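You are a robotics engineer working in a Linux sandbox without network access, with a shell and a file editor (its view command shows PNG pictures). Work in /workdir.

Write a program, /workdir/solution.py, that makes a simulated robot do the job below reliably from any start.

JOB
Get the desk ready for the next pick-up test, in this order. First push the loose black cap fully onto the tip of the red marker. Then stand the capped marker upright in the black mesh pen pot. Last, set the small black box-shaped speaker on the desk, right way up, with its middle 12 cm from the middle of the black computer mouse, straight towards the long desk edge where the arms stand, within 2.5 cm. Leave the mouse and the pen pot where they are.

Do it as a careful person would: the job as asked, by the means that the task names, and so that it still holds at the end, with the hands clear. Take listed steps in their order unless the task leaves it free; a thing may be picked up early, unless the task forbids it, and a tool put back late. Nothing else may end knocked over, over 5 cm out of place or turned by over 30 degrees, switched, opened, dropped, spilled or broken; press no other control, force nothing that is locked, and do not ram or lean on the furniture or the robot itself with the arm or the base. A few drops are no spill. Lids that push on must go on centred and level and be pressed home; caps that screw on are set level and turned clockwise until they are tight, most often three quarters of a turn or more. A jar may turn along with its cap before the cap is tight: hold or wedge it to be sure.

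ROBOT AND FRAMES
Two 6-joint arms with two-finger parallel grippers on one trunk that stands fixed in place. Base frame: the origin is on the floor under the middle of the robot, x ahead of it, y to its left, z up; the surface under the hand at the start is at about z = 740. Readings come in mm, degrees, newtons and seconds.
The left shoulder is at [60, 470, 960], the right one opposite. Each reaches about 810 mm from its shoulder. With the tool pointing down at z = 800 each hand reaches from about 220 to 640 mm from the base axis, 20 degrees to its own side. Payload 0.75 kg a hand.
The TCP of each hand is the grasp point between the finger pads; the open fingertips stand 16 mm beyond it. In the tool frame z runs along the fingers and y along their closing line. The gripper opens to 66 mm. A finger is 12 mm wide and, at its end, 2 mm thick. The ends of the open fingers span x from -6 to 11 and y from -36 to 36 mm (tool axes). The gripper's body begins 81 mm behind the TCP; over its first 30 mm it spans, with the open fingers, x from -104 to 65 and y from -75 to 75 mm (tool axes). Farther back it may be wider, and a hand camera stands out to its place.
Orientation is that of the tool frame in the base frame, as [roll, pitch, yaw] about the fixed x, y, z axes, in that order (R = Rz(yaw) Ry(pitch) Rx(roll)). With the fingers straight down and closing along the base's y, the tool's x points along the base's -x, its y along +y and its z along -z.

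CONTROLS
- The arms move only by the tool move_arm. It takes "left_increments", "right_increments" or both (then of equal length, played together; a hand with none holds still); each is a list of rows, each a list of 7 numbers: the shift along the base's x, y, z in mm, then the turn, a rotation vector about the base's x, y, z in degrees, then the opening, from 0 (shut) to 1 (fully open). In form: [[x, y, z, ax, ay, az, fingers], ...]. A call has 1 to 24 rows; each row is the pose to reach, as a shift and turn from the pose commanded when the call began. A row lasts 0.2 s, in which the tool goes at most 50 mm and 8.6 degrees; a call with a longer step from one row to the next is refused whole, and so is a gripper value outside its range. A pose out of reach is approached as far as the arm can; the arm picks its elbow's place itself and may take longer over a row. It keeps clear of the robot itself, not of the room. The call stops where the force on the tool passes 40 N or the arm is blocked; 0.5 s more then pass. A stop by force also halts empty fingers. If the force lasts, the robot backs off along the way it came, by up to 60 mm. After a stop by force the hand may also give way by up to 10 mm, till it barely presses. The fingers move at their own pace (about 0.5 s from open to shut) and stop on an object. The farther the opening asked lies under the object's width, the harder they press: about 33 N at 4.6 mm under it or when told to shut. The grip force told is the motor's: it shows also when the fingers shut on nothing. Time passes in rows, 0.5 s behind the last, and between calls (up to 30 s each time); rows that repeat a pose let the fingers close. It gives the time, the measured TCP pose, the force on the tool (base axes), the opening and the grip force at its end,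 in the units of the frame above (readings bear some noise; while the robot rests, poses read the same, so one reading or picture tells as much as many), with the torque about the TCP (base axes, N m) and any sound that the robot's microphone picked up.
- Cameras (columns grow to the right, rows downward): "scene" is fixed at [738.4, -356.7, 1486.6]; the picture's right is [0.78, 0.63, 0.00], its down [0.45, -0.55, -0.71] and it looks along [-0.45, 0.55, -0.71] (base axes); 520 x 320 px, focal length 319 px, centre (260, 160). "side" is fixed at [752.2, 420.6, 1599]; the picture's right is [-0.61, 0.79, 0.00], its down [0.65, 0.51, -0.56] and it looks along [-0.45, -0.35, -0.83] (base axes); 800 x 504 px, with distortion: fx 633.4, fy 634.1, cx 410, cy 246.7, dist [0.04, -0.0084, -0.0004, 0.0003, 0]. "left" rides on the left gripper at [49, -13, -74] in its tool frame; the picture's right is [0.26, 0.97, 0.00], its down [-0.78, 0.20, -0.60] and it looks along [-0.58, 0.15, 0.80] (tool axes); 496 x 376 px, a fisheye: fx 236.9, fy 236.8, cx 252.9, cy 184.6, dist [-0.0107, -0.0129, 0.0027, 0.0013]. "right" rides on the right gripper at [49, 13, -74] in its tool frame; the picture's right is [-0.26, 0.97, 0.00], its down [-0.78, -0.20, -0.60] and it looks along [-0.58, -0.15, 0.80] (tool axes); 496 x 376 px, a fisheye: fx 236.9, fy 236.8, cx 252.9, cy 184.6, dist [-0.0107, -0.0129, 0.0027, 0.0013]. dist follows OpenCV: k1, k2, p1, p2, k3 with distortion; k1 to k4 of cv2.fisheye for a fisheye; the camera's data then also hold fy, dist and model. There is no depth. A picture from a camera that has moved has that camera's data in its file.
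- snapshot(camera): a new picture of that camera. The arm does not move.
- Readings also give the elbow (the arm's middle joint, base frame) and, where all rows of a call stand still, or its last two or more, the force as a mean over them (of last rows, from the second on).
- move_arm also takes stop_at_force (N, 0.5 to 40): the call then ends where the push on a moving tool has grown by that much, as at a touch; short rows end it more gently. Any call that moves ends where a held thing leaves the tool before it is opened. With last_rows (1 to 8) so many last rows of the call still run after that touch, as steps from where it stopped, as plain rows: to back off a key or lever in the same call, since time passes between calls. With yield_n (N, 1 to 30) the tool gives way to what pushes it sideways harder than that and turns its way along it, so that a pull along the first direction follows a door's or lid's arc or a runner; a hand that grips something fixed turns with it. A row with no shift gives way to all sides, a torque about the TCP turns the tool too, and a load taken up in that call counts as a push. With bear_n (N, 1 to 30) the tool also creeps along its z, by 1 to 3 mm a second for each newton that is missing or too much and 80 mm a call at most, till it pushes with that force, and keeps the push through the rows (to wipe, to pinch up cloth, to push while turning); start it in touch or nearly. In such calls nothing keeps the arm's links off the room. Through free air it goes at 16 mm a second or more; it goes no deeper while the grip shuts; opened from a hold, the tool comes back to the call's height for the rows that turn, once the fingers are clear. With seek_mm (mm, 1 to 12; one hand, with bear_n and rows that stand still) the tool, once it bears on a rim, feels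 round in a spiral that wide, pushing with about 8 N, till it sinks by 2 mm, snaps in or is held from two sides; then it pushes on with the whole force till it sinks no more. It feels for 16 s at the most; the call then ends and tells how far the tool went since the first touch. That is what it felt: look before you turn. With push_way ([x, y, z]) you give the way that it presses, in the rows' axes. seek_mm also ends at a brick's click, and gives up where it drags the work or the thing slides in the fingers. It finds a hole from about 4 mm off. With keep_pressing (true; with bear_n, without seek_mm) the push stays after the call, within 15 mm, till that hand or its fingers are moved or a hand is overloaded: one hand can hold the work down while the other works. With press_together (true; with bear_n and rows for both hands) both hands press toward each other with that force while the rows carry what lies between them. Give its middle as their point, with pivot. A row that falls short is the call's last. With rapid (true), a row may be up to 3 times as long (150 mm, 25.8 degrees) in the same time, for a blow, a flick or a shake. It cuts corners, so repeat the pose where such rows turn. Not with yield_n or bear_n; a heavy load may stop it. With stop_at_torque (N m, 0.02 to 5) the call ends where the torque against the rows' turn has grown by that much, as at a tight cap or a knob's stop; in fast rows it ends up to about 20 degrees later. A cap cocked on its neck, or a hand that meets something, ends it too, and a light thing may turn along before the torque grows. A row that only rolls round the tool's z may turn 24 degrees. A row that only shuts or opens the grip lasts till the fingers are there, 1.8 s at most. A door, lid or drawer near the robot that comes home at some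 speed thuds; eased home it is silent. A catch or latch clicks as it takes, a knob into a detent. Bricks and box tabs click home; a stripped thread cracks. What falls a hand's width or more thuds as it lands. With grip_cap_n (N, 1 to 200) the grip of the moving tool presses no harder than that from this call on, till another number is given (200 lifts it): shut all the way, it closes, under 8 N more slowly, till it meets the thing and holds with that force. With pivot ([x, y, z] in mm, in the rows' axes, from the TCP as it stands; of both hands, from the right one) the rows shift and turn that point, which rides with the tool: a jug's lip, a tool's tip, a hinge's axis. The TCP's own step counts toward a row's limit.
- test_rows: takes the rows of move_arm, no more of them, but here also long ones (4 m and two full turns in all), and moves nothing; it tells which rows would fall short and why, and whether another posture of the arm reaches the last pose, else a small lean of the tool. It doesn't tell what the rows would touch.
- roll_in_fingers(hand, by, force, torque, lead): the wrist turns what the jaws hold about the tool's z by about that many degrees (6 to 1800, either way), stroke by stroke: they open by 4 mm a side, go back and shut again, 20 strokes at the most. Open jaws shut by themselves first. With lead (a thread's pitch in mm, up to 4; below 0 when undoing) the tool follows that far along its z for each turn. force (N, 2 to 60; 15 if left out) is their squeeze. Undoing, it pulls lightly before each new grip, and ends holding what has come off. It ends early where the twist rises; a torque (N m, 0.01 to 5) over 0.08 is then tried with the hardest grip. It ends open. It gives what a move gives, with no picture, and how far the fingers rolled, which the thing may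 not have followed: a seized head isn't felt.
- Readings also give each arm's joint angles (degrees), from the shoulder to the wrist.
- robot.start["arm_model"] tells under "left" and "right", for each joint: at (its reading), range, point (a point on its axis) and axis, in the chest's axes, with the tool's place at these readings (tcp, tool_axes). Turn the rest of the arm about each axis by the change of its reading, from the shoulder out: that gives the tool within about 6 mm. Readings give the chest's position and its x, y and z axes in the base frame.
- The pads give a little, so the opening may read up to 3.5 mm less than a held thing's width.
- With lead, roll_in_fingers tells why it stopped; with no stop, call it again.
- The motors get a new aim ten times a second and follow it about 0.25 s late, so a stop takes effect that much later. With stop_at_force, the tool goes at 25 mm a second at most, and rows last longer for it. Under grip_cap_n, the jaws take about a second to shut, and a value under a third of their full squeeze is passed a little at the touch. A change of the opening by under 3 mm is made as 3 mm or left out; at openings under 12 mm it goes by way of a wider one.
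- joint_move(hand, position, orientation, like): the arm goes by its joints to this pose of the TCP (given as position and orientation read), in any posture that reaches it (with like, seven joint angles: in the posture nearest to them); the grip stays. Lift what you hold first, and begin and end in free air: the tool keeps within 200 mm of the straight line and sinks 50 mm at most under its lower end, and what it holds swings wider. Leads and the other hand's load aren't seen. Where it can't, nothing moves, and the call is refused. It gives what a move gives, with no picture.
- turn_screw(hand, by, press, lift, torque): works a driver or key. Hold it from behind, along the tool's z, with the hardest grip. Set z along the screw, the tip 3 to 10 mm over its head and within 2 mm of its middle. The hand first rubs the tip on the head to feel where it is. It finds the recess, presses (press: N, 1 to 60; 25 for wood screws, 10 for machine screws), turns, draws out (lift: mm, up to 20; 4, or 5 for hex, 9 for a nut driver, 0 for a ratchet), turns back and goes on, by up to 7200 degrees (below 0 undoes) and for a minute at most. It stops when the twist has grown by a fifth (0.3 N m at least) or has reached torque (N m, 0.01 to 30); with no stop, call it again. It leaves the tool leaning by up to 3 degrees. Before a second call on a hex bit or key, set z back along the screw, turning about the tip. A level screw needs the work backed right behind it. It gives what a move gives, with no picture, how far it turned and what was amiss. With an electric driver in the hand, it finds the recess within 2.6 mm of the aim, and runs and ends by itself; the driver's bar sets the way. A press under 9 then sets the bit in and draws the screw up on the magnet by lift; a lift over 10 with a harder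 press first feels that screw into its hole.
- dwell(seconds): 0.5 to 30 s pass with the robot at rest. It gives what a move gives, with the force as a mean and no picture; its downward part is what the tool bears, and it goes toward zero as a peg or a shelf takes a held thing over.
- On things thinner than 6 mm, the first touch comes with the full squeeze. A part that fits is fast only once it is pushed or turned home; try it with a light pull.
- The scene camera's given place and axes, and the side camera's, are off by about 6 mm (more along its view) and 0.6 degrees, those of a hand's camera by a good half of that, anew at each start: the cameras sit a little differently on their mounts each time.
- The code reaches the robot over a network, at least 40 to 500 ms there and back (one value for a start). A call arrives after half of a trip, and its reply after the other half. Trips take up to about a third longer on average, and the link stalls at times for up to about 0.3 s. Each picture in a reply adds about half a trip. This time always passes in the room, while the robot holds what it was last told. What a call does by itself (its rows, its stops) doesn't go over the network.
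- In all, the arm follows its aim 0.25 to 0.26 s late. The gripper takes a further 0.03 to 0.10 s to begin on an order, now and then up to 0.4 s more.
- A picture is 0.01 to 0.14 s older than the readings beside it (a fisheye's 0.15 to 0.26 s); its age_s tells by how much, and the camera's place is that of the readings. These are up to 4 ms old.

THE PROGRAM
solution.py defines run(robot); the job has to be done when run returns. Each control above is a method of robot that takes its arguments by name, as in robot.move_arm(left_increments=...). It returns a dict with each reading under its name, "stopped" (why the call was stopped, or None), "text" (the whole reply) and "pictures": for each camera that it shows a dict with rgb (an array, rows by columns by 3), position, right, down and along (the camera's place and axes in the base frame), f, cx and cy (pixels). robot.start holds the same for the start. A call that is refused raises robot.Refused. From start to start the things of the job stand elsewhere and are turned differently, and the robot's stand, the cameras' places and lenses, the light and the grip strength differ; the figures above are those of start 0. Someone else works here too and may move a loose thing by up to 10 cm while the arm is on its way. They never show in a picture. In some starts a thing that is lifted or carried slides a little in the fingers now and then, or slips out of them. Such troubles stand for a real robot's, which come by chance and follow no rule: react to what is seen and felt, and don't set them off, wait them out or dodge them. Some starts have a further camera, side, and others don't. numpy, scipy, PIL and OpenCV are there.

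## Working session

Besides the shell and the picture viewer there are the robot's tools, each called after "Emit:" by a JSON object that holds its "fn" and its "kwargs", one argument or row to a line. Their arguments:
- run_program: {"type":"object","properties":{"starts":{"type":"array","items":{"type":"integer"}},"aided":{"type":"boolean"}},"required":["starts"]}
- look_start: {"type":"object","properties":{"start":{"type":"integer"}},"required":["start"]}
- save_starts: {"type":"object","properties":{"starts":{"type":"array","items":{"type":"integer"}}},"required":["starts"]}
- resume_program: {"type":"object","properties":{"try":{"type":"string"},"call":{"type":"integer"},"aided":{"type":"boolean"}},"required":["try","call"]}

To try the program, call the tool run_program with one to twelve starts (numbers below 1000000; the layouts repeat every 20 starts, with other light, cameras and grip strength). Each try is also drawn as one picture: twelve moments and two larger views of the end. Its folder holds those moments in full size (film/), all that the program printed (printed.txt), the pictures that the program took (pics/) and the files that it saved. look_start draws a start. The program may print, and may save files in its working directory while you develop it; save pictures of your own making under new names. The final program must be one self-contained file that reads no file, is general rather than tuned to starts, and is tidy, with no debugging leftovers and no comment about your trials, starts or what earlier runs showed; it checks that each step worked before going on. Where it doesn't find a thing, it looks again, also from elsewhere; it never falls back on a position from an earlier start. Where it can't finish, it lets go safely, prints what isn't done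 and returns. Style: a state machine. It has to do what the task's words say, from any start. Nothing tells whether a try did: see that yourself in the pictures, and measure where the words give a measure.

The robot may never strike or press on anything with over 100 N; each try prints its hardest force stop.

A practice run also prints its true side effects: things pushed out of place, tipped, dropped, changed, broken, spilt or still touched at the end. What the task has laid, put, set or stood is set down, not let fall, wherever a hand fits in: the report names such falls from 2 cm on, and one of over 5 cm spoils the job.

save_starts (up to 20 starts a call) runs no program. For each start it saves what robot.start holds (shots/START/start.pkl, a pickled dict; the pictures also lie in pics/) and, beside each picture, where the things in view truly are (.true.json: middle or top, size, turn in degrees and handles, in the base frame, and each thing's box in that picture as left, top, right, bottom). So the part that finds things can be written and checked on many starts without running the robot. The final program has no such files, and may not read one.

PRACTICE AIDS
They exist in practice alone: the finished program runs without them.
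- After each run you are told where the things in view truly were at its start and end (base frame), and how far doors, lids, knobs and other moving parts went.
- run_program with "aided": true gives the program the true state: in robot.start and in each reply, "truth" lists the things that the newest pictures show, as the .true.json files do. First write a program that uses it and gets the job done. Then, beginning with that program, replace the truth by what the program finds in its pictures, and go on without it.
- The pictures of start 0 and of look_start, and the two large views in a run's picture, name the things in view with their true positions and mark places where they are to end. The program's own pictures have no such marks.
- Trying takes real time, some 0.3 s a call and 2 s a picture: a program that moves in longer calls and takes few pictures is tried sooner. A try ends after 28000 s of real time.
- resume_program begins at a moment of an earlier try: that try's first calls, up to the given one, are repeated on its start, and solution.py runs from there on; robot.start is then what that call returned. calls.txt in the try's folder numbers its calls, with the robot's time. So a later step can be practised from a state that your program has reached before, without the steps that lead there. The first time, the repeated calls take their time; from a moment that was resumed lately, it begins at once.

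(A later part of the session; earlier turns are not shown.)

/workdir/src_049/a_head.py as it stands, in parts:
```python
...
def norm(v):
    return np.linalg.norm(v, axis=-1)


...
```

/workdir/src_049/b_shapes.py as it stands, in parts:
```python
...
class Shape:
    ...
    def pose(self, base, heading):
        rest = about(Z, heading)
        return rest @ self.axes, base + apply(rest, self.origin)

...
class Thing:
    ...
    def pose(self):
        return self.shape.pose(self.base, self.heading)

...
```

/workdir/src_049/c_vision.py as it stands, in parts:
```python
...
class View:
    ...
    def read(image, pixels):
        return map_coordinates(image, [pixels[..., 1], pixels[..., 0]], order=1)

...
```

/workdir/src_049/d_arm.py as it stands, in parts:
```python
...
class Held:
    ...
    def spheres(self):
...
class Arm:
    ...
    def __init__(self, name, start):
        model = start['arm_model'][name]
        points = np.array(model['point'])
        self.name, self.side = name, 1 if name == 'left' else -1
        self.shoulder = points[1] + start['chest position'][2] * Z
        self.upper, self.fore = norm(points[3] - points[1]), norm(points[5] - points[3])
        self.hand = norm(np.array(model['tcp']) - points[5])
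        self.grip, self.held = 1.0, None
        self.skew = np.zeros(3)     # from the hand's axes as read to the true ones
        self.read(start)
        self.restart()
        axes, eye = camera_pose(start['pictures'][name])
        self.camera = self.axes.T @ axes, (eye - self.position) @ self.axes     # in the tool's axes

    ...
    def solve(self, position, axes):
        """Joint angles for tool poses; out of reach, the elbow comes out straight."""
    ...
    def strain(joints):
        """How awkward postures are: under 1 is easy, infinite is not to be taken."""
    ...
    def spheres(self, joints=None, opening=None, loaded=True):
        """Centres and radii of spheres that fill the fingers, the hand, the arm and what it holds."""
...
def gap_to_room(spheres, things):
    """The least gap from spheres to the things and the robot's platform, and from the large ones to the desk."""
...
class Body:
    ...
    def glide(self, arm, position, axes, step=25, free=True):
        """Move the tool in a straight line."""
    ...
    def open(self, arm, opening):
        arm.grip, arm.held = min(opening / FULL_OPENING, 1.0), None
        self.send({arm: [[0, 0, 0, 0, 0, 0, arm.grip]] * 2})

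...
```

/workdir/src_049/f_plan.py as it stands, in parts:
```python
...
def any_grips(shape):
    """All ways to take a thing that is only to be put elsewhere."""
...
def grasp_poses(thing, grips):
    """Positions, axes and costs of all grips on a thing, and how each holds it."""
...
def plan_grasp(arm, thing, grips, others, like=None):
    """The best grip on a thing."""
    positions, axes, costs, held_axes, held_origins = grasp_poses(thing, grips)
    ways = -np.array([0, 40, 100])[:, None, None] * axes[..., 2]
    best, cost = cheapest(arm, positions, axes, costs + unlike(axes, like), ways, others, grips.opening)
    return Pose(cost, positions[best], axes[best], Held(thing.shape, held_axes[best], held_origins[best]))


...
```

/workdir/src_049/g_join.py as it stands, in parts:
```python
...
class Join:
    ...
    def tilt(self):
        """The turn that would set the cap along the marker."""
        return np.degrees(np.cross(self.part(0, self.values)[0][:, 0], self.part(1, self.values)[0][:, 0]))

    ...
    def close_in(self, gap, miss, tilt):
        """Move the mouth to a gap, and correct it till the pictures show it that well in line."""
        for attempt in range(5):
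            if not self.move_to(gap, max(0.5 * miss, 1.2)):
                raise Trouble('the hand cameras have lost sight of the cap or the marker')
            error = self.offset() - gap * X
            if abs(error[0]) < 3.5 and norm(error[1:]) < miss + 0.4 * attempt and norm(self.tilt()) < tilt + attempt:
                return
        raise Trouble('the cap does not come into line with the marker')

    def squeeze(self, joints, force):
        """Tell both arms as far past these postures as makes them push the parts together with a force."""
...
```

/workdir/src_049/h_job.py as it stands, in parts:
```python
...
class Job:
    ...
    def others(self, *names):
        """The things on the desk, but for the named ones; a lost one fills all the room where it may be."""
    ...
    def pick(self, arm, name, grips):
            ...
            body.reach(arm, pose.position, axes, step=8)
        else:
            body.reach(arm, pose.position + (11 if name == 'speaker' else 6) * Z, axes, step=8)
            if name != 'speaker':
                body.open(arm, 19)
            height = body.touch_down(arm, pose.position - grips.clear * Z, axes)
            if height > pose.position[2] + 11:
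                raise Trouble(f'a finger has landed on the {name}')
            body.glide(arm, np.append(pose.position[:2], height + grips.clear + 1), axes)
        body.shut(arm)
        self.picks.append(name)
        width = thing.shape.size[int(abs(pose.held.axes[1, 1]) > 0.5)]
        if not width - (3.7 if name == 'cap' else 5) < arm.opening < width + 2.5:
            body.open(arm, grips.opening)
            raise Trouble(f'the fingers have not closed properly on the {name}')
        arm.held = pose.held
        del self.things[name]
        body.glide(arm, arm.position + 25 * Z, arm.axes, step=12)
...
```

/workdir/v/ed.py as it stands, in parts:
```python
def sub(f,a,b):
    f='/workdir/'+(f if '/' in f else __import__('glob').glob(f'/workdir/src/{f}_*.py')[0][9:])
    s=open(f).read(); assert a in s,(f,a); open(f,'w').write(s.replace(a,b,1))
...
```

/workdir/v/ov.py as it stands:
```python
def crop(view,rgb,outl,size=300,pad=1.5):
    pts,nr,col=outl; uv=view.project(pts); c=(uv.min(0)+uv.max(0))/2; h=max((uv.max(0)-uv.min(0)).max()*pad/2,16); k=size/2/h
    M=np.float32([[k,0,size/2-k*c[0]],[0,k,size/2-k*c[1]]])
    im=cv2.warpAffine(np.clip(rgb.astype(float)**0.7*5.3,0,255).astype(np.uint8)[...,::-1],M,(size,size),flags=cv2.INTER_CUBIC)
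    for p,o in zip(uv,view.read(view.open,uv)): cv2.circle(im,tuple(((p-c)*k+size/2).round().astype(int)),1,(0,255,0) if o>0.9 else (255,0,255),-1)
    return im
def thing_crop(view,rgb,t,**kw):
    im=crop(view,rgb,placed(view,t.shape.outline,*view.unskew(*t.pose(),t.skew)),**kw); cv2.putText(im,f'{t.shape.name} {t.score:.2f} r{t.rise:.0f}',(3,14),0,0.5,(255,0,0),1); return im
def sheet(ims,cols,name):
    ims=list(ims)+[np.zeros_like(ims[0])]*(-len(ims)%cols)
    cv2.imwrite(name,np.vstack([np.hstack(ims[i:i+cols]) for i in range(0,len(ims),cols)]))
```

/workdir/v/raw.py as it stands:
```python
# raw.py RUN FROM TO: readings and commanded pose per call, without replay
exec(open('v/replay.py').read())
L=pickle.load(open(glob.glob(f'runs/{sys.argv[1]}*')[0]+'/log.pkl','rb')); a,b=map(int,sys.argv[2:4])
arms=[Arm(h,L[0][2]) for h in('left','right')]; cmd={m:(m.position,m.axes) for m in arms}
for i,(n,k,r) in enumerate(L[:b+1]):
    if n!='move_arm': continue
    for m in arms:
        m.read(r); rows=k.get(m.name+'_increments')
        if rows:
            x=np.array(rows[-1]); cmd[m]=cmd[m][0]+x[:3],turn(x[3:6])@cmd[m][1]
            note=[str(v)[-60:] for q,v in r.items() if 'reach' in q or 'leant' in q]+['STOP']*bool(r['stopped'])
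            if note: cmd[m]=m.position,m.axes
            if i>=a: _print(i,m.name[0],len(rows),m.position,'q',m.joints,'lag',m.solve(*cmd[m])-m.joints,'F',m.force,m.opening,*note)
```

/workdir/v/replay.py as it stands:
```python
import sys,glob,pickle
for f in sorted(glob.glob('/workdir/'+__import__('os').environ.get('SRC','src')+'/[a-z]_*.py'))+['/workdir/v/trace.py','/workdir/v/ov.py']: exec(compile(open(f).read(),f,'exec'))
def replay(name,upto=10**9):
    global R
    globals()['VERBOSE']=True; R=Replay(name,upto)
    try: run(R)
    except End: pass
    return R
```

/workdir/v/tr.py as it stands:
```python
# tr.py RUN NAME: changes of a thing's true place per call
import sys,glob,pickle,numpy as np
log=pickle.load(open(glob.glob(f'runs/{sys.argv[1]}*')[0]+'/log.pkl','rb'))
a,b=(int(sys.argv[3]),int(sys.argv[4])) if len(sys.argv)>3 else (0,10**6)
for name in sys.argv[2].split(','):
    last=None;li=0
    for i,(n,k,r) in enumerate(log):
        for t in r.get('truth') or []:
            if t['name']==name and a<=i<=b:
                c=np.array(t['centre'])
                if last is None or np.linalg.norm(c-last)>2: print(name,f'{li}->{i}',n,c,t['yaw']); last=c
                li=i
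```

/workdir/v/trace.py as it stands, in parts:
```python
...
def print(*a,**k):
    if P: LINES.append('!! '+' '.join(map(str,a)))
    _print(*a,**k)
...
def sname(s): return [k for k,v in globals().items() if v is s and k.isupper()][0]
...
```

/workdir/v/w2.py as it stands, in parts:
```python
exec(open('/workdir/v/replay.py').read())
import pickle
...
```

```bash
cd /workdir; SRC=src_049 python3 v/raw.py 049_start113 22 29 | cut -c1-260; echo; grep -n "look\|stroke\|!!" runs/049_start116/trace.txt | cut -c1-150 | head -50
```

```text
22 r 2 [467.6  46.  759.1] q [  56.5   63.2   48.   -22.4   46.2 -110.4] lag [ 0.2 -0.   1.5 -1.  -3.7  1.7] F [-9.4, -16.4, 8.2] 30.1
23 r 2 [467.2  47.6 759.3] q [  56.6   63.2   48.1  -22.5   45.7 -110.2] lag [ 0.2 -0.   1.4 -0.8 -3.6  1.2] F [-10.3, -16.5, 8.9] 30.3
24 r 2 [466.2  48.5 757.9] q [  56.6   63.3   48.   -22.1   45.6 -110.5] lag [ 0.1 -0.1  1.4 -1.1 -3.4  1.5] F [-6.8, -10.3, 6.7] 19.5
25 r 5 [466.8  51.6 757.8] q [  56.8   63.4   48.2  -23.3   44.4 -109.3] lag [-0.1  0.5  1.  -0.5 -2.7  0.7] F [6.5, 10.6, 8.6] 19.5
26 r 9 [466.3  52.1 757.8] q [  56.8   63.5   48.1  -22.9   44.5 -109.8] lag [-0.3  1.   1.  -0.8 -2.7  1.2] F [-5.7, -6.4, 12.8] 19.3
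27 r 2 [468.8  54.3 766.4] q [  56.8   63.7   45.9  -22.3   46.6 -110.2] lag [-0.3 -2.4  2.7 -1.  -4.   1.1] F [-8.0, -12.3, -1.5] 19.3
28 r 6 [468.8  55.2 768.2] q [  56.9   63.7   45.5  -22.2   46.9 -110.1] lag [-0.4 -2.4  3.1 -1.1 -4.3  1. ] F [3.2, 4.9, -2.8] 0.0
29 r 2 [468.4  56.1 768. ] q [  56.9   63.6   45.7  -22.    46.5 -110.5] lag [-0.4 -2.4  2.9 -1.3 -3.9  1.4] F [11.7, 19.2, -4.0] 30.0

7:!! fetch_parts: moved meanwhile: marker
34:[109 211s]    look 0.66 0.72 0.58 0.40 off [ 13.4   8.4 -20.4] t10.0 true d 16 dp [-12.    5.   -4.1] sk [ 1.5 -2.3 -4.7 -0.7  1.5  1.4]
35:[114 218s]    look 0.67 0.73 0.62 0.13 off [16.7 -1.3 -2.8] t2.0 true d 15 dp [-13.    6.9  -4. ] sk [ 2.2 -1.6 -4.7 -0.8  1.9  1.9]
36:[121 224s]    look 0.67 0.73 0.63 0.20 off [10.3 -1.  -0.9] t0.9 true d 10 dp [-14.1   7.4  -3.7] sk [ 2.3 -1.5 -4.6 -0.7  1.9  2.3]
37:[126 229s]    look 0.62 0.72 0.56 0.37 off [ 1.2 -0.7 -0.1] t0.8 true d 1 dp [-13.8   6.9  -3.1] sk [ 2.4 -1.6 -4.8 -0.6  1.7  2.3]
38:[133 236s]    look 0.54 0.73 0.50 0.42 off [-9.3 -1.4  6.5] t7.6 true d -9 dp [-14.1   5.4  -2.3] sk [ 2.  -1.1 -3.9 -0.3  1.4  1.6]
39:[141 247s]    look 0.52 0.65 0.44 0.35 off [-9.6 -3.4 -4.1] t0.4 true d -8 dp [-14.    5.3  -3.1] sk [ 2.9  0.  -3.6  0.2  1.6  1.9]
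40:[149 254s]    look 0.56 0.62 0.45 0.33 off [-7.4 -3.4 -4.6] t6.7 true d -7 dp [-13.7   5.1  -3.8] sk [ 3.  -0.1 -4.2  0.2  1.6  2.5]
41:[155 263s]    look 0.58 0.72 0.62 0.48 off [ -8.4  -7.8 -16.7] t24.6 true d -8 dp [-11.8   9.7  -2.4] sk [ 4.1 -1.6 -6.1 -1.   3.3  3.9]
42:!! cap_marker: the left hand does not get to its place
53:[200 366s]    look 0.63 0.68 0.79 0.55 off [  4.5   6.9 -25.4] t17.6 true d 10 dp [-15.6   2.8  -3.2] sk [ 1.6  0.2 -5.6 -0.8  0.1  1.8]
54:[206 375s]    look 0.55 0.76 0.81 0.00 off [17.7  1.4 -0.9] t1.7 true d 18 dp [-17.    5.   -2.1] sk [ 2.2  1.5 -5.6 -0.1  1.7  3.1]
55:[210 378s]    look 0.55 0.78 0.85 0.20 off [10.9  0.1 -1.1] t0.5 true d 11 dp [-17.4   5.2  -2.2] sk [ 2.2  1.4 -5.6 -0.2  1.6  3.2]
56:[216 383s]    look 0.55 0.77 0.78 0.30 off [ 2.5 -0.4  1. ] t0.5 true d 3 dp [-17.5   5.   -2.5] sk [ 2.2  1.4 -5.7 -0.2  1.7  3.2]
57:[220 387s]    look 0.51 0.77 0.75 0.49 off [-8.3 -0.2 -0.3] t0.5 true d -7 dp [-17.4   5.2  -2.6] sk [ 2.3  1.5 -5.8 -0.3  1.7  3.3]
58:[221 390s]    stroke -19 [-16.5   0.3  -0.4] [-7.7, 7.8, -1.2]
59:[222 393s]    stroke -19 [-15.5  -0.9   0.6] [-1.6, 4.2, -0.7]
60:[223 396s]    stroke -19 [-15.5  -0.4   1.1] [-0.5, 3.1, -0.6]
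61:[224 398s]    stroke -19 [-15.5  -0.6   1.3] [-10.1, 9.9, -1.5]
62:[225 400s]    stroke -7 [-7.1  0.7  0.6] [5.7, -5.2, -2.1]
63:[233 406s]    look 0.54 0.78 0.76 0.46 off [-7.1  1.2  1.7] t0.5 true d -7 dp [-17.5   5.   -2.3] sk [ 2.3  1.5 -5.9 -0.4  1.7  3.4]
64:[240 412s]    look 0.52 0.77 0.70 0.48 off [-8.4  0.4  0.4] t0.6 true d -8 dp [-17.3   5.1  -2.7] sk [ 2.4  1.5 -6.  -0.5  1.7  3.5]
65:[241 415s]    stroke -19 [-17.9  -1.2  -1. ] [7.2, -4.6, -1.2]
66:[242 417s]    stroke -27 [-26.5  -0.5  -1.1] [2.6, -0.6, -1.0]
72:[249 424s]    look 0.14 0.55 0.76 0.68 off [-39.    0.   -0.3] t1.4 true d -38 dp [-17.1   4.3  -2.8] sk [ 2.4  1.4 -6.1 -0.5  1.8  3.5]
107:!! The desk is ready.
108:!! 370 calls, picks ['marker', 'cap', 'speaker'] pecks 5
```

```bash
cd /workdir; SRC=src_049 python3 v/raw.py 049_start116 124 158 | cut -c1-200
```

```text
124 l 1 [399.3 -79.5 909.5] q [-44.9  53.   49.5 -55.4  65.1 -34.7] lag [-0.2  1.2 -2.7  0.1  1.1 -0.5] F [-6.3, 8.3, 3.1] 11.5
124 r 1 [ 305.8 -137.7  901.8] q [ 34.3  10.  125.7  73.8  45.3 126.1] lag [-0.5  0.2  0.3  3.4  0.6 -4.1] F [4.1, 2.2, -4.9] 10.4
127 l 9 [394.1 -86.  915.4] q [-45.5  53.   48.8 -56.4  65.1 -34.8] lag [-0.4  1.4 -2.1  0.5  1.4 -0.5] F [2.1, -0.9, 5.5] 11.5
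128 l 2 [392.7 -85.2 909.4] q [-45.7  53.   49.7 -56.2  64.6 -34.8] lag [-0.4  1.4 -2.2  1.1  1.4 -0.2] F [8.8, -7.8, 6.5] 11.5
129 l 2 [391.  -84.  906.8] q [-45.7  53.   50.  -55.9  64.8 -34.7] lag [-0.4  1.4 -2.5  1.1  1.8 -0.1] F [-11.2, 12.1, 4.1] 11.5
130 l 2 [390.5 -84.4 907.1] q [-45.7  53.1  50.  -56.2  64.9 -33.7] lag [ 0.   1.3 -2.5  0.5  1.3 -0.6] F [2.5, -2.7, 4.8] 11.5
131 l 1 [390.5 -84.4 907. ] q [-45.7  53.1  50.  -56.3  64.9 -33.6] lag [-0.   1.3 -2.5  0.6  1.4 -0.7] F [-1.2, 0.2, 4.7] 11.5
131 r 1 [ 303.5 -136.9  901.6] q [ 34.5  10.  125.8  73.5  45.4 126.3] lag [-0.8  0.2  0.3  3.7  0.5 -4.2] F [1.4, 3.1, -2.9] 10.4
134 l 17 [384.4 -76.4 889.3] q [-45.3  49.8  62.4 -65.4  58.1 -27.6] lag [ 0.1  0.  -1.8  0.4  1.1 -0.6] F [11.2, -9.7, 0.2] 11.5
135 l 5 [385.3 -75.9 891.5] q [-45.3  49.3  62.8 -65.2  57.7 -27.9] lag [ 0.2 -0.9 -1.5  0.2  1.2 -0.3] F [14.1, -15.4, -3.9] 11.5
136 l 5 [385.1 -74.4 896.7] q [-45.1  48.6  63.3 -65.6  58.  -27.3] lag [ 0.2 -1.1 -1.7  0.3  1.3 -0.6] F [10.7, -12.4, -4.8] 11.5
137 l 2 [385.8 -74.4 898.3] q [-45.1  48.6  62.6 -64.6  58.3 -28. ] lag [-0.1 -1.1 -2.5 -0.1  1.2 -0.6] F [-7.4, 8.6, -6.6] 11.5
138 l 2 [386.5 -75.5 899.8] q [-45.1  48.6  62.5 -64.7  58.1 -27.6] lag [-0.1 -1.1 -2.4 -1.   0.9 -0.6] F [-9.2, 11.6, -7.0] 11.5
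139 l 1 [386.7 -75.7 900.2] q [-45.1  48.6  62.4 -64.8  58.1 -27.6] lag [-0.1 -1.1 -2.3 -0.9  1.  -0.6] F [-8.7, 9.7, -6.6] 11.5
139 r 1 [ 306.1 -136.5  905. ] q [ 34.3   9.6 125.7  74.2  45.3 125.7] lag [-0.6  0.5  0.4  3.   0.5 -3.7] F [1.7, 1.5, -1.5] 10.4
142 l 5 [387.1 -75.8 901.1] q [-45.1  48.5  62.5 -65.1  58.  -28.2] lag [ 0.2 -1.6 -1.6 -0.2  1.  -0.9] F [13.7, -13.6, -7.2] 11.5
143 l 2 [387.5 -75.  902.9] q [-45.   48.5  61.9 -64.2  58.6 -28.4] lag [ 0.3 -1.6 -2.7 -0.4  1.5 -1. ] F [-10.2, 8.6, -11.7] 11.5
144 l 2 [388.2 -74.2 904.5] q [-44.8  48.5  61.8 -64.5  59.  -28.4] lag [ 0.2 -1.6 -2.6 -1.2  1.2 -0.5] F [-6.9, 6.6, -9.6] 11.5
145 l 2 [391.  -76.5 907.6] q [-44.8  48.5  61.6 -65.2  58.3 -28. ] lag [-0.2 -1.5 -2.4 -0.9  1.3 -0.8] F [10.6, -7.5, -7.9] 11.5
146 l 2 [389.3 -75.5 907.1] q [-44.8  48.5  61.6 -64.8  58.8 -29.2] lag [-0.3 -1.5 -2.4  0.   1.6 -0.5] F [2.5, -0.7, -9.1] 11.5
147 l 1 [389.1 -75.5 907.3] q [-44.9  48.5  61.5 -64.6  58.9 -29.3] lag [-0.3 -1.5 -2.2 -0.2  1.5 -0.4] F [2.2, -0.8, -9.2] 11.5
147 r 1 [ 306.4 -136.   906.6] q [ 34.3   9.5 125.6  74.1  45.4 125.7] lag [-0.6  0.7  0.5  3.1  0.4 -3.6] F [2.6, 2.2, -0.8] 10.4
150 l 17 [387.6 -81.4 938.1] q [-45.4  49.8  51.4 -57.8  66.1 -33.9] lag [-0.1  1.3 -2.3  0.4  1.5 -0.6] F [-0.9, 1.9, 3.0] 11.5
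151 l 5 [390.9 -80.2 913.8] q [-45.1  52.4  50.6 -57.3  66.  -34. ] lag [ 0.2  1.1 -2.1  0.3  1.  -0.6] F [-3.1, 3.4, 3.3] 11.5
152 l 2 [391.  -80.3 914.2] q [-45.1  52.3  50.8 -57.6  65.9 -33.7] lag [ 0.2  1.1 -2.3 -0.2  1.6 -0.4] F [-0.4, -2.3, 3.3] 11.5
153 l 1 [391.  -80.2 913.9] q [-45.1  52.4  50.8 -57.7  65.9 -33.7] lag [ 0.2  1.1 -2.2 -0.1  1.5 -0.4] F [-0.9, -1.4, 3.1] 11.5
153 r 1 [ 306.5 -137.   906.4] q [ 34.2   9.4 125.7  74.   45.4 126.1] lag [-0.5  0.8  0.4  3.2  0.5 -4. ] F [1.9, 0.7, -0.4] 10.4
156 l 24 [393.  -84.2 918. ] q [-44.9  60.9  32.7 -54.   77.4 -40.5] lag [ 0.   2.8 -5.7  0.3  2.6 -2.1] F [2.5, -2.5, 4.0] 11.5
157 l 24 [349.8 -48.7 919.3] q [-45.8  64.3  24.1 -51.2  97.4 -40.6] lag [ -0.4   3.2 -10.6  -0.3   3.8  -3.2] F [-1.8, 3.3, -4.8] 11.5
158 l 23 [383.2  -2.5 929. ] q [-40.4  59.5  31.4 -49.8  99.9 -35. ] lag [-0.1  0.1 -5.   0.1  2.2 -1.2] F [4.7, -6.0, -5.3] 11.5
```

```bash
cd /workdir; python3 - <<'E'
exec(open('/workdir/v/ed.py').read())
sub('h',"""            body.glide(arm, np.append(pose.position[:2], height + grips.clear + 1), axes)
""","""            position = np.append(pose.position[:2], height + grips.clear + 1)
            body.glide(arm, position, axes)
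            if arm.position[2] > position[2] + 4:       # a joint has stuck and then jerked
                body.glide(arm, position, axes, free=False)
""")
sub('g',"""            if abs(error[0]) < 3.5 and norm(error[1:]) < miss + 0.4 * attempt and norm(self.tilt()) < tilt + attempt:
                return
""","""            if abs(error[0]) < 3.5 and norm(error[1:]) < miss + 0.4 * attempt and norm(self.tilt()) < tilt + attempt:
                return
            if gap < 0 and attempt and norm(error[1:]) > 5:     # the cap is dragging the tip about
                break
""")
E
cat src/e_eyes.py
```

```text
# ---------------------------------------------------------------- looking

class Eyes:
    """Finds things with all cameras, and keeps a map of where the desk is bare."""
    CELL = 10
    CELLS = grid(np.arange(150, 900, CELL), np.arange(-700, 800, CELL), [DESK]).reshape(75, 150, 3)

    def __init__(self, body):
        self.body = body
        self.hands = {arm.name: arm for arm in body.arms}
        self.cameras = [name for name in ('scene', 'side', 'left', 'right') if name in body.robot.start['pictures']]
        self.errors = {name: np.zeros(6) for name in self.cameras if name not in self.hands}
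        self.bare = np.zeros(self.CELLS.shape[:2], bool)
        self.free = np.zeros(self.bare.shape)
        self.views, self.found, self.light = {}, {}, None       # of the last survey

    def calibrate(self, arm, picture):
        """Find where the hand's camera truly sits, from its view of the open fingers."""
        sight = Sight(View(picture, *arm.carried(*arm.camera)), finger_outline,
                      lambda v: (np.broadcast_to(arm.axes, v.shape + (3,)), arm.position - v @ arm.axes.T))
        doubt = np.zeros(3), 12 * np.eye(3)
        mount, _ = fit([sight], *doubt, search([sight], *doubt), (3, 2, 1, 1))
        if sight.score(mount) > 0.3:
            arm.camera = arm.camera[0], arm.camera[1] + mount

    def view(self, camera, picture=None, loaded=True, masked=None):
        """A camera's view, with the arms masked out, and what they hold too if `loaded`."""
        picture = picture or self.body.robot.snapshot(camera=camera)['pictures'][camera]
        own = self.hands.get(camera)
        if own:
            view = View(picture, *own.carried(*own.camera), own.position, own.skew, 3.0)
        else:
            axes, eye = camera_pose(picture)
            view = View(picture, axes, eye + self.errors[camera][:3], skew=self.errors[camera][3:])
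        for arm in masked or self.body.arms:
            centres, radii = arm.spheres(loaded=loaded)
            view.hide(centres, radii + (0.5 if arm is own else 8))
        return view

    @staticmethod
    def sightings(view, shapes):
        """All places where the shapes fit one view, but for those on a thing found before."""
        taken = np.zeros_like(view.open)
        found = []
        for name in dict.fromkeys(shape.name for shape in shapes):
            seen = []
            for thing in best_first(thing for shape in shapes if shape.name == name
                                    for thing in find(view, shape) if thing.score > shape.least):
                pixels = view.project(placed(view, thing.shape.outline, *view.unskew(*thing.pose(), thing.skew))[0])
                if view.read(taken, (pixels + pixels.mean(0)) / 2).mean() < 0.6 or thing.shape.colour == RED:
                    seen.append((thing, pixels))
            if seen:
                cv2.fillConvexPoly(taken, cv2.convexHull(seen[0][1].round().astype(np.int32)), 1)
            found += [thing for thing, _ in seen]
        return found

    def survey(self, shapes, pictures=None):
        """The things that the cameras agree on, by name, each with the sum of its sightings' scores."""
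        views = self.views = {camera: self.view(camera, pictures and pictures[camera]) for camera in self.cameras}
        found = {camera: self.sightings(view, shapes) for camera, view in views.items()}
        groups = {}
        for camera, things in found.items():
            for thing in things:
                group = {other: next((t for t in found[other] if t.near(thing, 45 + 10 * views[other].doubt, 25)), None)
                         for other in found}
                group = {other: t for other, t in {**group, camera: thing}.items() if t}
                score = sum(t.score - 0.6 * t.shape.least for t in group.values())
                if score > groups.get(thing.shape.name, (0.4 * thing.shape.least + 0.17,))[0]:
                    groups[thing.shape.name] = score, group
        self.found = self.adjust(views, groups) if groups else {}
        self.map_desk()
        return {name: thing if thing.shape.front is None else self.facing(thing) for name, thing in self.found.items()}

    def facing(self, thing):
        """The speaker or a fallen cap, turned to face the way that its shiny cone or its red end is seen to."""
        shape, votes = thing.shape, 0
        patch = grid(*[np.linspace(-0.27, 0.27, 9)] * 3) * (1 - abs(shape.front))
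        for view in self.views.values():
            seen = refine(view, thing, 8)
            axes, base = view.unskew(about(Z, seen.heading), seen.base, seen.skew)
            for way in (1, -1):
                points = base + ((patch + (way * shape.front + Z) / 2) * shape.size) @ axes.T
                pixels = view.project(points)
                if (seen.score > 0.5 and way * unit(view.eye - points[0]) @ axes @ shape.front > 0.3
                        and view.read(view.open, pixels).min() > 0.9):
                    mark = (view.read(view.maps[RED], pixels).mean() / 0.15 if shape is FALLEN_CAP
                            else view.read(view.light, pixels).std() / 0.065)
                    votes += way * min(mark - 1, 1)
        if votes >= 0:
            return thing
        opposite = {SPEAKER: OVERTURNED, OVERTURNED: SPEAKER}.get(shape, shape)
        return replace(thing, shape=opposite, heading=thing.heading + 180)

    def adjust(self, views, groups):
        """Place the things, and correct the cameras, so that all lines of sight meet."""
        cameras = list(views)
        middles = np.array([[0, 0, min(next(iter(group.values())).shape.size[2] / 2, 30)]
                            for _, group in groups.values()])
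        rays = [(row, cameras.index(camera), views[camera].unskew(np.eye(3), thing.base + middles[row], thing.skew)[1])
                for row, (_, group) in enumerate(groups.values()) for camera, thing in group.items()]
        doubts = np.array([[6.0] * 3 + [3.0] * 3 if camera in self.hands else [7.0] * 3 + [0.55] * 3
                           for camera in cameras])
        known = np.array([self.errors.get(camera, np.zeros(6)) for camera in cameras])

        def split(values):
            return values[:doubts.size].reshape(-1, 6), np.insert(values[doubts.size:].reshape(-1, 2), 2, DESK, axis=1)

        def residuals(values):
            errors, bases = split(values)
            misses = []
            for row, index, seen in rays:
                view = views[cameras[index]]
                point = view.unskew(np.eye(3), bases[row] + middles[row] - errors[index, :3],
                                    view.skew + errors[index, 3:])[1]
                miss = np.cross(unit(seen - view.eye), point - view.eye) / 1.5
                misses.append(miss / (1 + dot(miss, miss) / 9) ** 0.35)
            return np.append((known + errors) / doubts, misses)

        first = [np.median([thing.xy for thing in group.values()], axis=0) for _, group in groups.values()]
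        errors, bases = split(least_squares(residuals, np.append(0 * doubts, first), max_nfev=40).x)
        for camera, error in zip(cameras, errors):
            if camera in self.errors and len(groups) > 2:
                self.errors[camera] = self.errors[camera] + error
        things = {}
        for base, (name, (score, group)) in zip(bases, groups.items()):
            camera = max(group, key=lambda c: group[c].score + (c in self.errors))
            heading = group[camera].heading + (views[camera].skew + errors[cameras.index(camera), 3:]
                                               - group[camera].skew)[2]
            things[name] = Thing(group[camera].shape, base, heading, score)
        return things

    def map_desk(self):
        """Note for each cell of the desk how far the nearest dark or unseen one is; small things do not count."""
        seen, self.light = np.zeros((2, *self.bare.shape), bool)
        for view in self.views.values():
            if not view.fisheye:
                pixels = view.project(view.unskew(np.eye(3), self.CELLS, view.skew)[1])
                dark = cv2.dilate(view.maps[BLACK], np.ones((3, 3))) >= 0.45
                seen |= view.read(view.open, pixels) > 0.9
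                self.light |= view.read(view.open * ~dark, pixels) > 0.9
        self.bare = self.light | (self.bare & ~seen)
        for name in {'marker', 'cap', 'speaker'} & set(self.found):
            self.bare |= self.found[name].distance(self.CELLS) < self.found[name].shape.size[2] + 10
        self.free = self.CELL * cv2.distanceTransform(np.uint8(np.pad(self.bare, 1)), cv2.DIST_L2, 3)[1:-1, 1:-1]

    def gone(self, thing):
        """Whether the last survey has shown bare desk where a large dark thing was."""
        return self.light[norm(self.CELLS[..., :2] - thing.xy) < 22].mean() > 0.8

    def room_at(self, points):
        """How far the desk is bare around points."""
        return View.read(self.free, (points[..., 1::-1] - self.CELLS[0, 0, 1::-1]) / self.CELL)

    def red_in(self, pot):
        """Whether the last survey's pictures show red within the pot."""
        inside = pot.base + np.vstack([disc_z(0, POT_RADIUS), disc_z(POT_HEIGHT, POT_RADIUS)])
        areas = []
        for view in self.views.values():
            pixels = view.project(view.unskew(np.eye(3), inside, view.skew)[1])
            mask = cv2.fillConvexPoly(np.zeros_like(view.open), cv2.convexHull(pixels.round().astype(np.int32)), 1)
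            areas.append((mask * view.maps[RED]).sum() * (norm(pot.base - view.eye) / view.focal[0]) ** 2)
        return max(areas) > 60

    def in_fingers(self, arm, held, guesses):
        """Score and values of a thing's fit between the fingers, for each guess of its drop and their doubt."""
        sight = Sight(self.view(arm.name, loaded=False), held.shape.outline, lambda v: arm.carried(*held.moved(v)))
        priors = [(np.array([0, 0, -drop, 0, 0]), np.diag(doubt ** 2)) for drop, doubt in guesses]
        fits = [fit([sight], *prior, search([sight], *prior), (2.5, 2, 1.5, 1))[0] for prior in priors]
        return [(sight.score(values), values) for values in fits]

    def check_hold(self, arm):
        """See how a held thing sits in the fingers, where it may have slid a little since it was taken."""
        taken, wide = arm.held.as_taken or arm.held, Held.DOUBT * [2, 1.5, 3, 4, 2]
        best = 0.22 if taken.shape.name == 'speaker' else 0.36
        for score, values in self.in_fingers(arm, taken, [(0, Held.DOUBT), (0, wide)]):
            score -= 0.015 * dot(values / wide, values / wide)
            if score > best and abs(values[3]) < 40:
                arm.held, best = Held(taken.shape, *taken.moved(values), taken), score + 0.06

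    def left_behind(self, arm, held, rise):
        """Whether a thing has stayed on the desk, while the hand that let go of it has risen."""
        risen, stayed = self.in_fingers(arm, held, [(drop, np.array([4, 4, 1.2, 3, 3])) for drop in (0, rise)])
        return stayed[0] > risen[0]

    def close_look(self, arm, thing, within):
        """The thing as the hand's camera showed it in the last survey, from near by, or None."""
        seen, name = refine(self.views[arm.name], thing, within), thing.shape.name
        confirmed = name in self.found and self.found[name].near(seen, 25, 25)
        if seen.score < (0.2 if name == 'pot' else 0.27 if confirmed else 0.5):
            return None
        arm.skew = seen.skew
        return seen
```

```bash
cd /workdir; cat runs/049_start97/printed.txt; grep -n "==\|!!\|facing" runs/049_start97/trace.txt | cut -c1-170 | tail -32; cat v/replay.py
```

```text
pass_on: the speaker has slipped out of the left hand
turn_speaker: the hand cannot get at the speaker
turn_speaker: the hand cannot get at the speaker
turn_speaker: the hand cannot get at the speaker
turn_speaker: the hand cannot get at the speaker
turn_speaker: the hand cannot get at the speaker
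turn_speaker: the hand cannot get at the speaker
turn_speaker: the hand cannot get at the speaker
turn_speaker: the hand cannot get at the speaker
turn_speaker: the hand cannot get at the speaker
turn_speaker: the hand cannot get at the speaker
turn_speaker: the hand cannot get at the speaker
turn_speaker: the hand cannot get at the speaker
turn_speaker: the hand cannot get at the speaker
Not done: setting the speaker down before the mouse
265 calls, picks ['marker', 'cap', 'speaker'] pecks 2
138:[242 421s]    facing OVERTURNED 295 true -66.0 180
141:[242 421s] == turn_speaker
142:[242 421s] == take speaker left inf (-48,) []
143:!! turn_speaker: the hand cannot get at the speaker
144:[242 421s] == recover
145:[242 421s] == survey
146:[246 421s]    facing OVERTURNED 295 true -66.0 180
149:[246 421s] == turn_speaker
150:[246 421s] == take speaker left inf (-48,) []
151:!! turn_speaker: the hand cannot get at the speaker
152:[246 421s] == recover
153:[246 421s] == survey
154:[250 421s]    facing OVERTURNED 295 true -66.0 180
157:[250 421s] == turn_speaker
158:[250 421s] == take speaker left inf (-48,) []
159:!! turn_speaker: the hand cannot get at the speaker
160:[250 421s] == recover
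161:[250 421s] == survey
162:[254 421s]    facing OVERTURNED 295 true -66.0 180
165:[254 421s] == turn_speaker
166:[254 421s] == take speaker left inf (-48,) []
167:!! turn_speaker: the hand cannot get at the speaker
168:[254 421s] == recover
169:[254 421s] == survey
170:[258 421s]    facing OVERTURNED 295 true -66.0 180
173:[258 421s] == turn_speaker
174:[258 421s] == take speaker left inf (-48,) []
175:!! turn_speaker: the hand cannot get at the speaker
176:[258 421s] == give_up
177:[263 573s]    facing OVERTURNED 115 true -66.0 180
179:!! Not done: setting the speaker down before the mouse
180:!! 265 calls, picks ['marker', 'cap', 'speaker'] pecks 2
import sys,glob,pickle
for f in sorted(glob.glob('/workdir/'+__import__('os').environ.get('SRC','src')+'/[a-z]_*.py'))+['/workdir/v/trace.py','/workdir/v/ov.py']: exec(compile(open(f).read(),f,'exec'))
def replay(name,upto=10**9):
    global R
    globals()['VERBOSE']=True; R=Replay(name,upto)
    try: run(R)
    except End: pass
    return R
```

```bash
cd /workdir; sed -n 112,140p runs/049_start97/trace.txt | cut -c1-170; cat > /tmp/t97.py <<'E'
import os
os.environ['SRC']='src_049'
exec(open('/workdir/v/replay.py').read())
import io,contextlib
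with contextlib.redirect_stdout(io.StringIO()):
    replay('049_start97',243)
th=JOB.things['speaker']; print(th.xy,th.heading,sname(th.shape)); oth=JOB.others('speaker'); print([(t.shape.name,t.xy) for t in oth])
for arm in JOB.arms:
  for pit in (-24,-35,-43,-50,-57,-65):
    for tw,rl in (((0,-15,15),(0,-7,7)),((0,-15,15,-25,25),(0,-7,7,-14,14))):
        g=replace(any_grips(th.shape),pitches=(pit,),twists=tw,rolls=rl)
        p=plan_grasp(arm,th,g,oth); p2=plan_grasp(arm,th,g,[])
        print(arm.name,pit,len(tw),round(p.cost,1),round(p2.cost,1),arm.solve(p2.position,p2.axes))
E
python3 /tmp/t97.py
```

```text
[226 421s] == recover
[226 421s] == survey
[230 421s]    facing OVERTURNED 295 true -66.0 180
[230 421s]    seen mou 1.91 e4 | pot 0.92 e3 | spe 2.25 e4
[230 421s]    red_in True
[230 421s] == turn_speaker
[230 421s] == take speaker left inf (-48,) []
!! turn_speaker: the hand cannot get at the speaker
[230 421s] == recover
[230 421s] == survey
[234 421s]    facing OVERTURNED 295 true -66.0 180
[234 421s]    seen mou 1.91 e4 | pot 0.92 e2 | spe 2.27 e4
[234 421s]    red_in True
[234 421s] == turn_speaker
[234 421s] == take speaker left inf (-48,) []
!! turn_speaker: the hand cannot get at the speaker
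[234 421s] == recover
[234 421s] == survey
[238 421s]    facing OVERTURNED 295 true -66.0 180
[238 421s]    seen mou 1.91 e4 | pot 0.93 e2 | spe 2.30 e4
[238 421s]    red_in True
[238 421s] == turn_speaker
[238 421s] == take speaker left inf (-48,) []
!! turn_speaker: the hand cannot get at the speaker
[238 421s] == recover
[238 421s] == survey
[242 421s]    facing OVERTURNED 295 true -66.0 180
[242 421s]    seen mou 1.92 e4 | pot 0.92 e2 | spe 2.33 e4
[242 421s]    red_in True
[637.4 -12.9] 295.39728822872956 OVERTURNED
[('mouse', array([ 618.8, -204.1])), ('pot', array([286.3, 133.6]))]
left -24 3 inf inf [ -42.3   79.9   11.3    9.5  110.9 -156. ]
left -24 5 inf inf [ -42.3   79.9   11.3    9.5  110.9 -156. ]
left -35 3 inf inf [ -43.2   81.2   11.3   14.   119.9 -155.1]
left -35 5 inf inf [ -43.2   81.2   11.3   14.   119.9 -155.1]
left -43 3 inf inf [ -43.7   82.3   11.3   17.5  126.2 -153.9]
left -43 5 inf inf [ -43.7   82.3   11.3   17.5  126.2 -153.9]
left -50 3 inf inf [ -44.1   83.4   11.3   21.   131.5 -152.3]
left -50 5 inf inf [ -44.1   83.4   11.3   21.   131.5 -152.3]
left -57 3 inf inf [ -44.5   84.6   11.3   24.9  136.6 -150.1]
left -57 5 inf inf [ -44.5   84.6   11.3   24.9  136.6 -150.1]
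left -65 3 inf inf [ -44.7   86.1   11.3   30.2  142.3 -146.6]
left -65 5 inf inf [ -44.7   86.1   11.3   30.2  142.3 -146.6]
right -24 3 inf inf [ 32.   80.1  11.3  23.9  86.  -84.6]
right -24 5 inf inf [ 32.   80.1  11.3  23.9  86.  -84.6]
right -35 3 inf inf [ 29.2  81.7  11.3  35.   85.4 -88.6]
right -35 5 inf inf [ 29.2  81.7  11.3  35.   85.4 -88.6]
right -43 3 inf inf [ 27.4  83.1  11.3  43.1  85.5 -91.6]
right -43 5 inf inf [ 27.4  83.1  11.3  43.1  85.5 -91.6]
right -50 3 inf inf [ 25.9  84.6  11.3  50.2  85.8 -94.1]
right -50 5 inf inf [ 25.9  84.6  11.3  50.2  85.8 -94.1]
right -57 3 inf inf [ 24.8  86.2  11.3  57.2  86.5 -96.6]
right -57 5 inf inf [ 24.8  86.2  11.3  57.2  86.5 -96.6]
right -65 3 inf inf [ 23.7  88.2  11.3  65.1  87.5 -99.3]
right -65 5 inf inf [ 23.7  88.2  11.3  65.1  87.5 -99.3]
```

```bash
cd /workdir; cat >> /tmp/t97.py <<'E'
print('-----',JOB.arms[0].upper,JOB.arms[0].fore,JOB.arms[0].hand)
print(JOB.robot.start['arm_model']['left']['range'])
for arm in JOB.arms:
  for pit in (-35,-43,-50,-57,-65,-72):
    g=replace(any_grips(th.shape),pitches=(pit,),twists=(0,-15,15,-25,25),rolls=(0,-7,7,-14,14))
    pos,ax,c,_,_=grasp_poses(th,g)
    q=arm.solve(pos,ax); k=np.argmax(q[:,2]-1000*((q[:,4]>121)|(abs(q[:,5])>166)))
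    sp=arm.spheres(q[k],66,False)
    print(arm.name,pit,q[k],arm.strain(q[k]),gap_to_room(sp,oth),c[k])
E
python3 /tmp/t97.py | sed -n '/-----/,$p'; grep -n "==\|!!" runs/049_start97/trace.txt | head -20; python3 v/tr.py 049_start97 'small speaker' 150 185
```

```text
----- 305.83542960226174 300.0079998933362 199.7177508385271
[[-175.0, 175.0], [-104.0, 70.0], [0.0, 0.0], [2.0, 178.0], [-175.0, 175.0], [-105.0, 126.0], [-175.0, 175.0]]
left -35 [ -43.2   81.2   11.3   14.   119.9 -155.1] inf 33.949607122106556 0.52
left -43 [ -47.2   82.4   11.3   31.1  117.1 -130.9] inf 12.641211879624713 3.898224852071006
left -50 [-40.5  75.2  32.5   5.1  21.   11.8] inf 12.669781892620222 4.473860946745562
left -57 [-39.7  72.8  41.7  -6.1   7.5  23.1] inf 0.16297824104560732 4.753860946745562
left -65 [ -38.9   73.1   46.4 -143.2    6.5  160.5] inf -14.407661919905877 5.073860946745562
left -72 [ -38.4   75.4   46.7 -159.2   15.5  146.9] inf -27.186149207550898 7.7207248520710055
right -35 [ 29.2  81.7  11.3  35.   85.4 -88.6] inf 22.090737863625137 0.52
right -43 [37.9 72.5 34.6  3.1 28.2 15.9] inf 24.754770667788307 3.2625
right -50 [ 38.3  69.   45.4   2.   14.2 -20.4] inf 12.669781892504716 6.840724852071006
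right -57 [ 37.5  68.2  51.6  56.6   4.1 -75.2] inf 0.1629782410483358 7.120724852071006
right -65 [  39.9   69.1   55.1 -151.    11.3  138.5] inf -14.407661920172927 5.073860946745562
right -72 [  39.3   71.3   55.7 -170.4   19.8  157.3] inf -27.186149207621497 5.353860946745562
2:[0 0s] == take marker right 0.2 (28,) []
10:[27 65s] == take cap left 2.9 (-42,) []
18:[54 124s] == cap_marker
39:[112 213s] == stand_marker
48:[146 285s] == survey
53:[160 311s] == take speaker left 14.5 (-10, 5, -24, 20, -35, -43) ['right']
61:[186 385s] == pass_on
64:!! pass_on: the speaker has slipped out of the left hand
65:[191 394s] == recover
66:[191 394s] == survey
72:[206 421s] == pass_on
73:[206 421s] == survey
77:[210 421s] == turn_speaker
78:[210 421s] == take speaker left inf (-48,) []
79:!! turn_speaker: the hand cannot get at the speaker
80:[210 421s] == recover
81:[210 421s] == survey
85:[214 421s] == turn_speaker
86:[214 421s] == take speaker left inf (-48,) []
87:!! turn_speaker: the hand cannot get at the speaker
small speaker 0->150 snapshot [640.  74. 750.] -74.0
small speaker 184->185 move_arm [642.  72. 750.] -66.0
```

```bash
cd /workdir; SRC=src_049 python3 v/raw.py 049_start97 180 192 | cut -c1-200; grep -l "slipped" runs/04[0-9]*/printed.txt | wc -l; ls -d runs/04[0-9]* | wc -l; grep -h "slipped" runs/04[0-9]*/printed.txt | sed 's/left\|right//' | sort | uniq -c
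```

```text
180 l 5 [639.8  81.9 769.5] q [-29.6  63.6  51.3 -33.4  27.5  52.6] lag [-0.4  0.5 -0.6  1.8 -1.3 -1.6] F [-12.7, 6.9, 5.9] 66.0
181 l 9 [639.4  80.2 765.7] q [-29.7  63.9  51.6 -35.1  26.4  54.5] lag [-0.5  0.6 -1.2  3.1 -0.8 -3.2] F [-4.3, 3.9, 5.6] 66.0
182 l 9 [640.7  80.2 763.7] q [-29.7  64.4  51.1 -34.8  26.2  53.9] lag [-0.5  0.7 -0.9  2.9 -0.9 -2.4] F [-7.4, 3.4, 7.5] 66.0
183 l 9 [641.4  78.2 763.1] q [-29.9  64.7  50.9 -35.1  25.6  53.6] lag [-0.4  0.9 -0.9  2.9 -0.5 -1.7] F [-4.3, 3.4, 8.9] 66.0
184 l 5 [641.1  79.  765.4] q [-29.7  64.6  50.1 -33.9  27.3  53. ] lag [-0.2 -0.4  0.5  2.4 -1.2 -2.1] F [-3.3, 1.9, 4.0] 66.0
185 l 6 [641.4  79.7 764.6] q [-29.8  64.7  50.  -33.   27.2  52.4] lag [-0.2 -0.4  0.5  1.5 -1.2 -1.5] F [4.4, -1.8, 4.3] 34.5
186 l 13 [636.1  84.7 765.4] q [-29.7  63.5  51.2 -30.6  29.   50. ] lag [-0.3 -1.5  0.3  2.  -1.3 -2. ] F [19.1, -10.2, -5.8] 34.5
191 l 24 [651.9  65.9 876.9] q [-30.6  54.9  50.2 -28.4  29.4  46.6] lag [0. 0. 0. 0. 0. 0.] F [0.5, -0.6, -0.2] 0.0 STOP
4
76
      2 cap_marker: the cap has slipped out of the  hand
      1 pass_on: the speaker has slipped out of the  hand
      1 place_speaker: the speaker has slipped out of the  hand
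```

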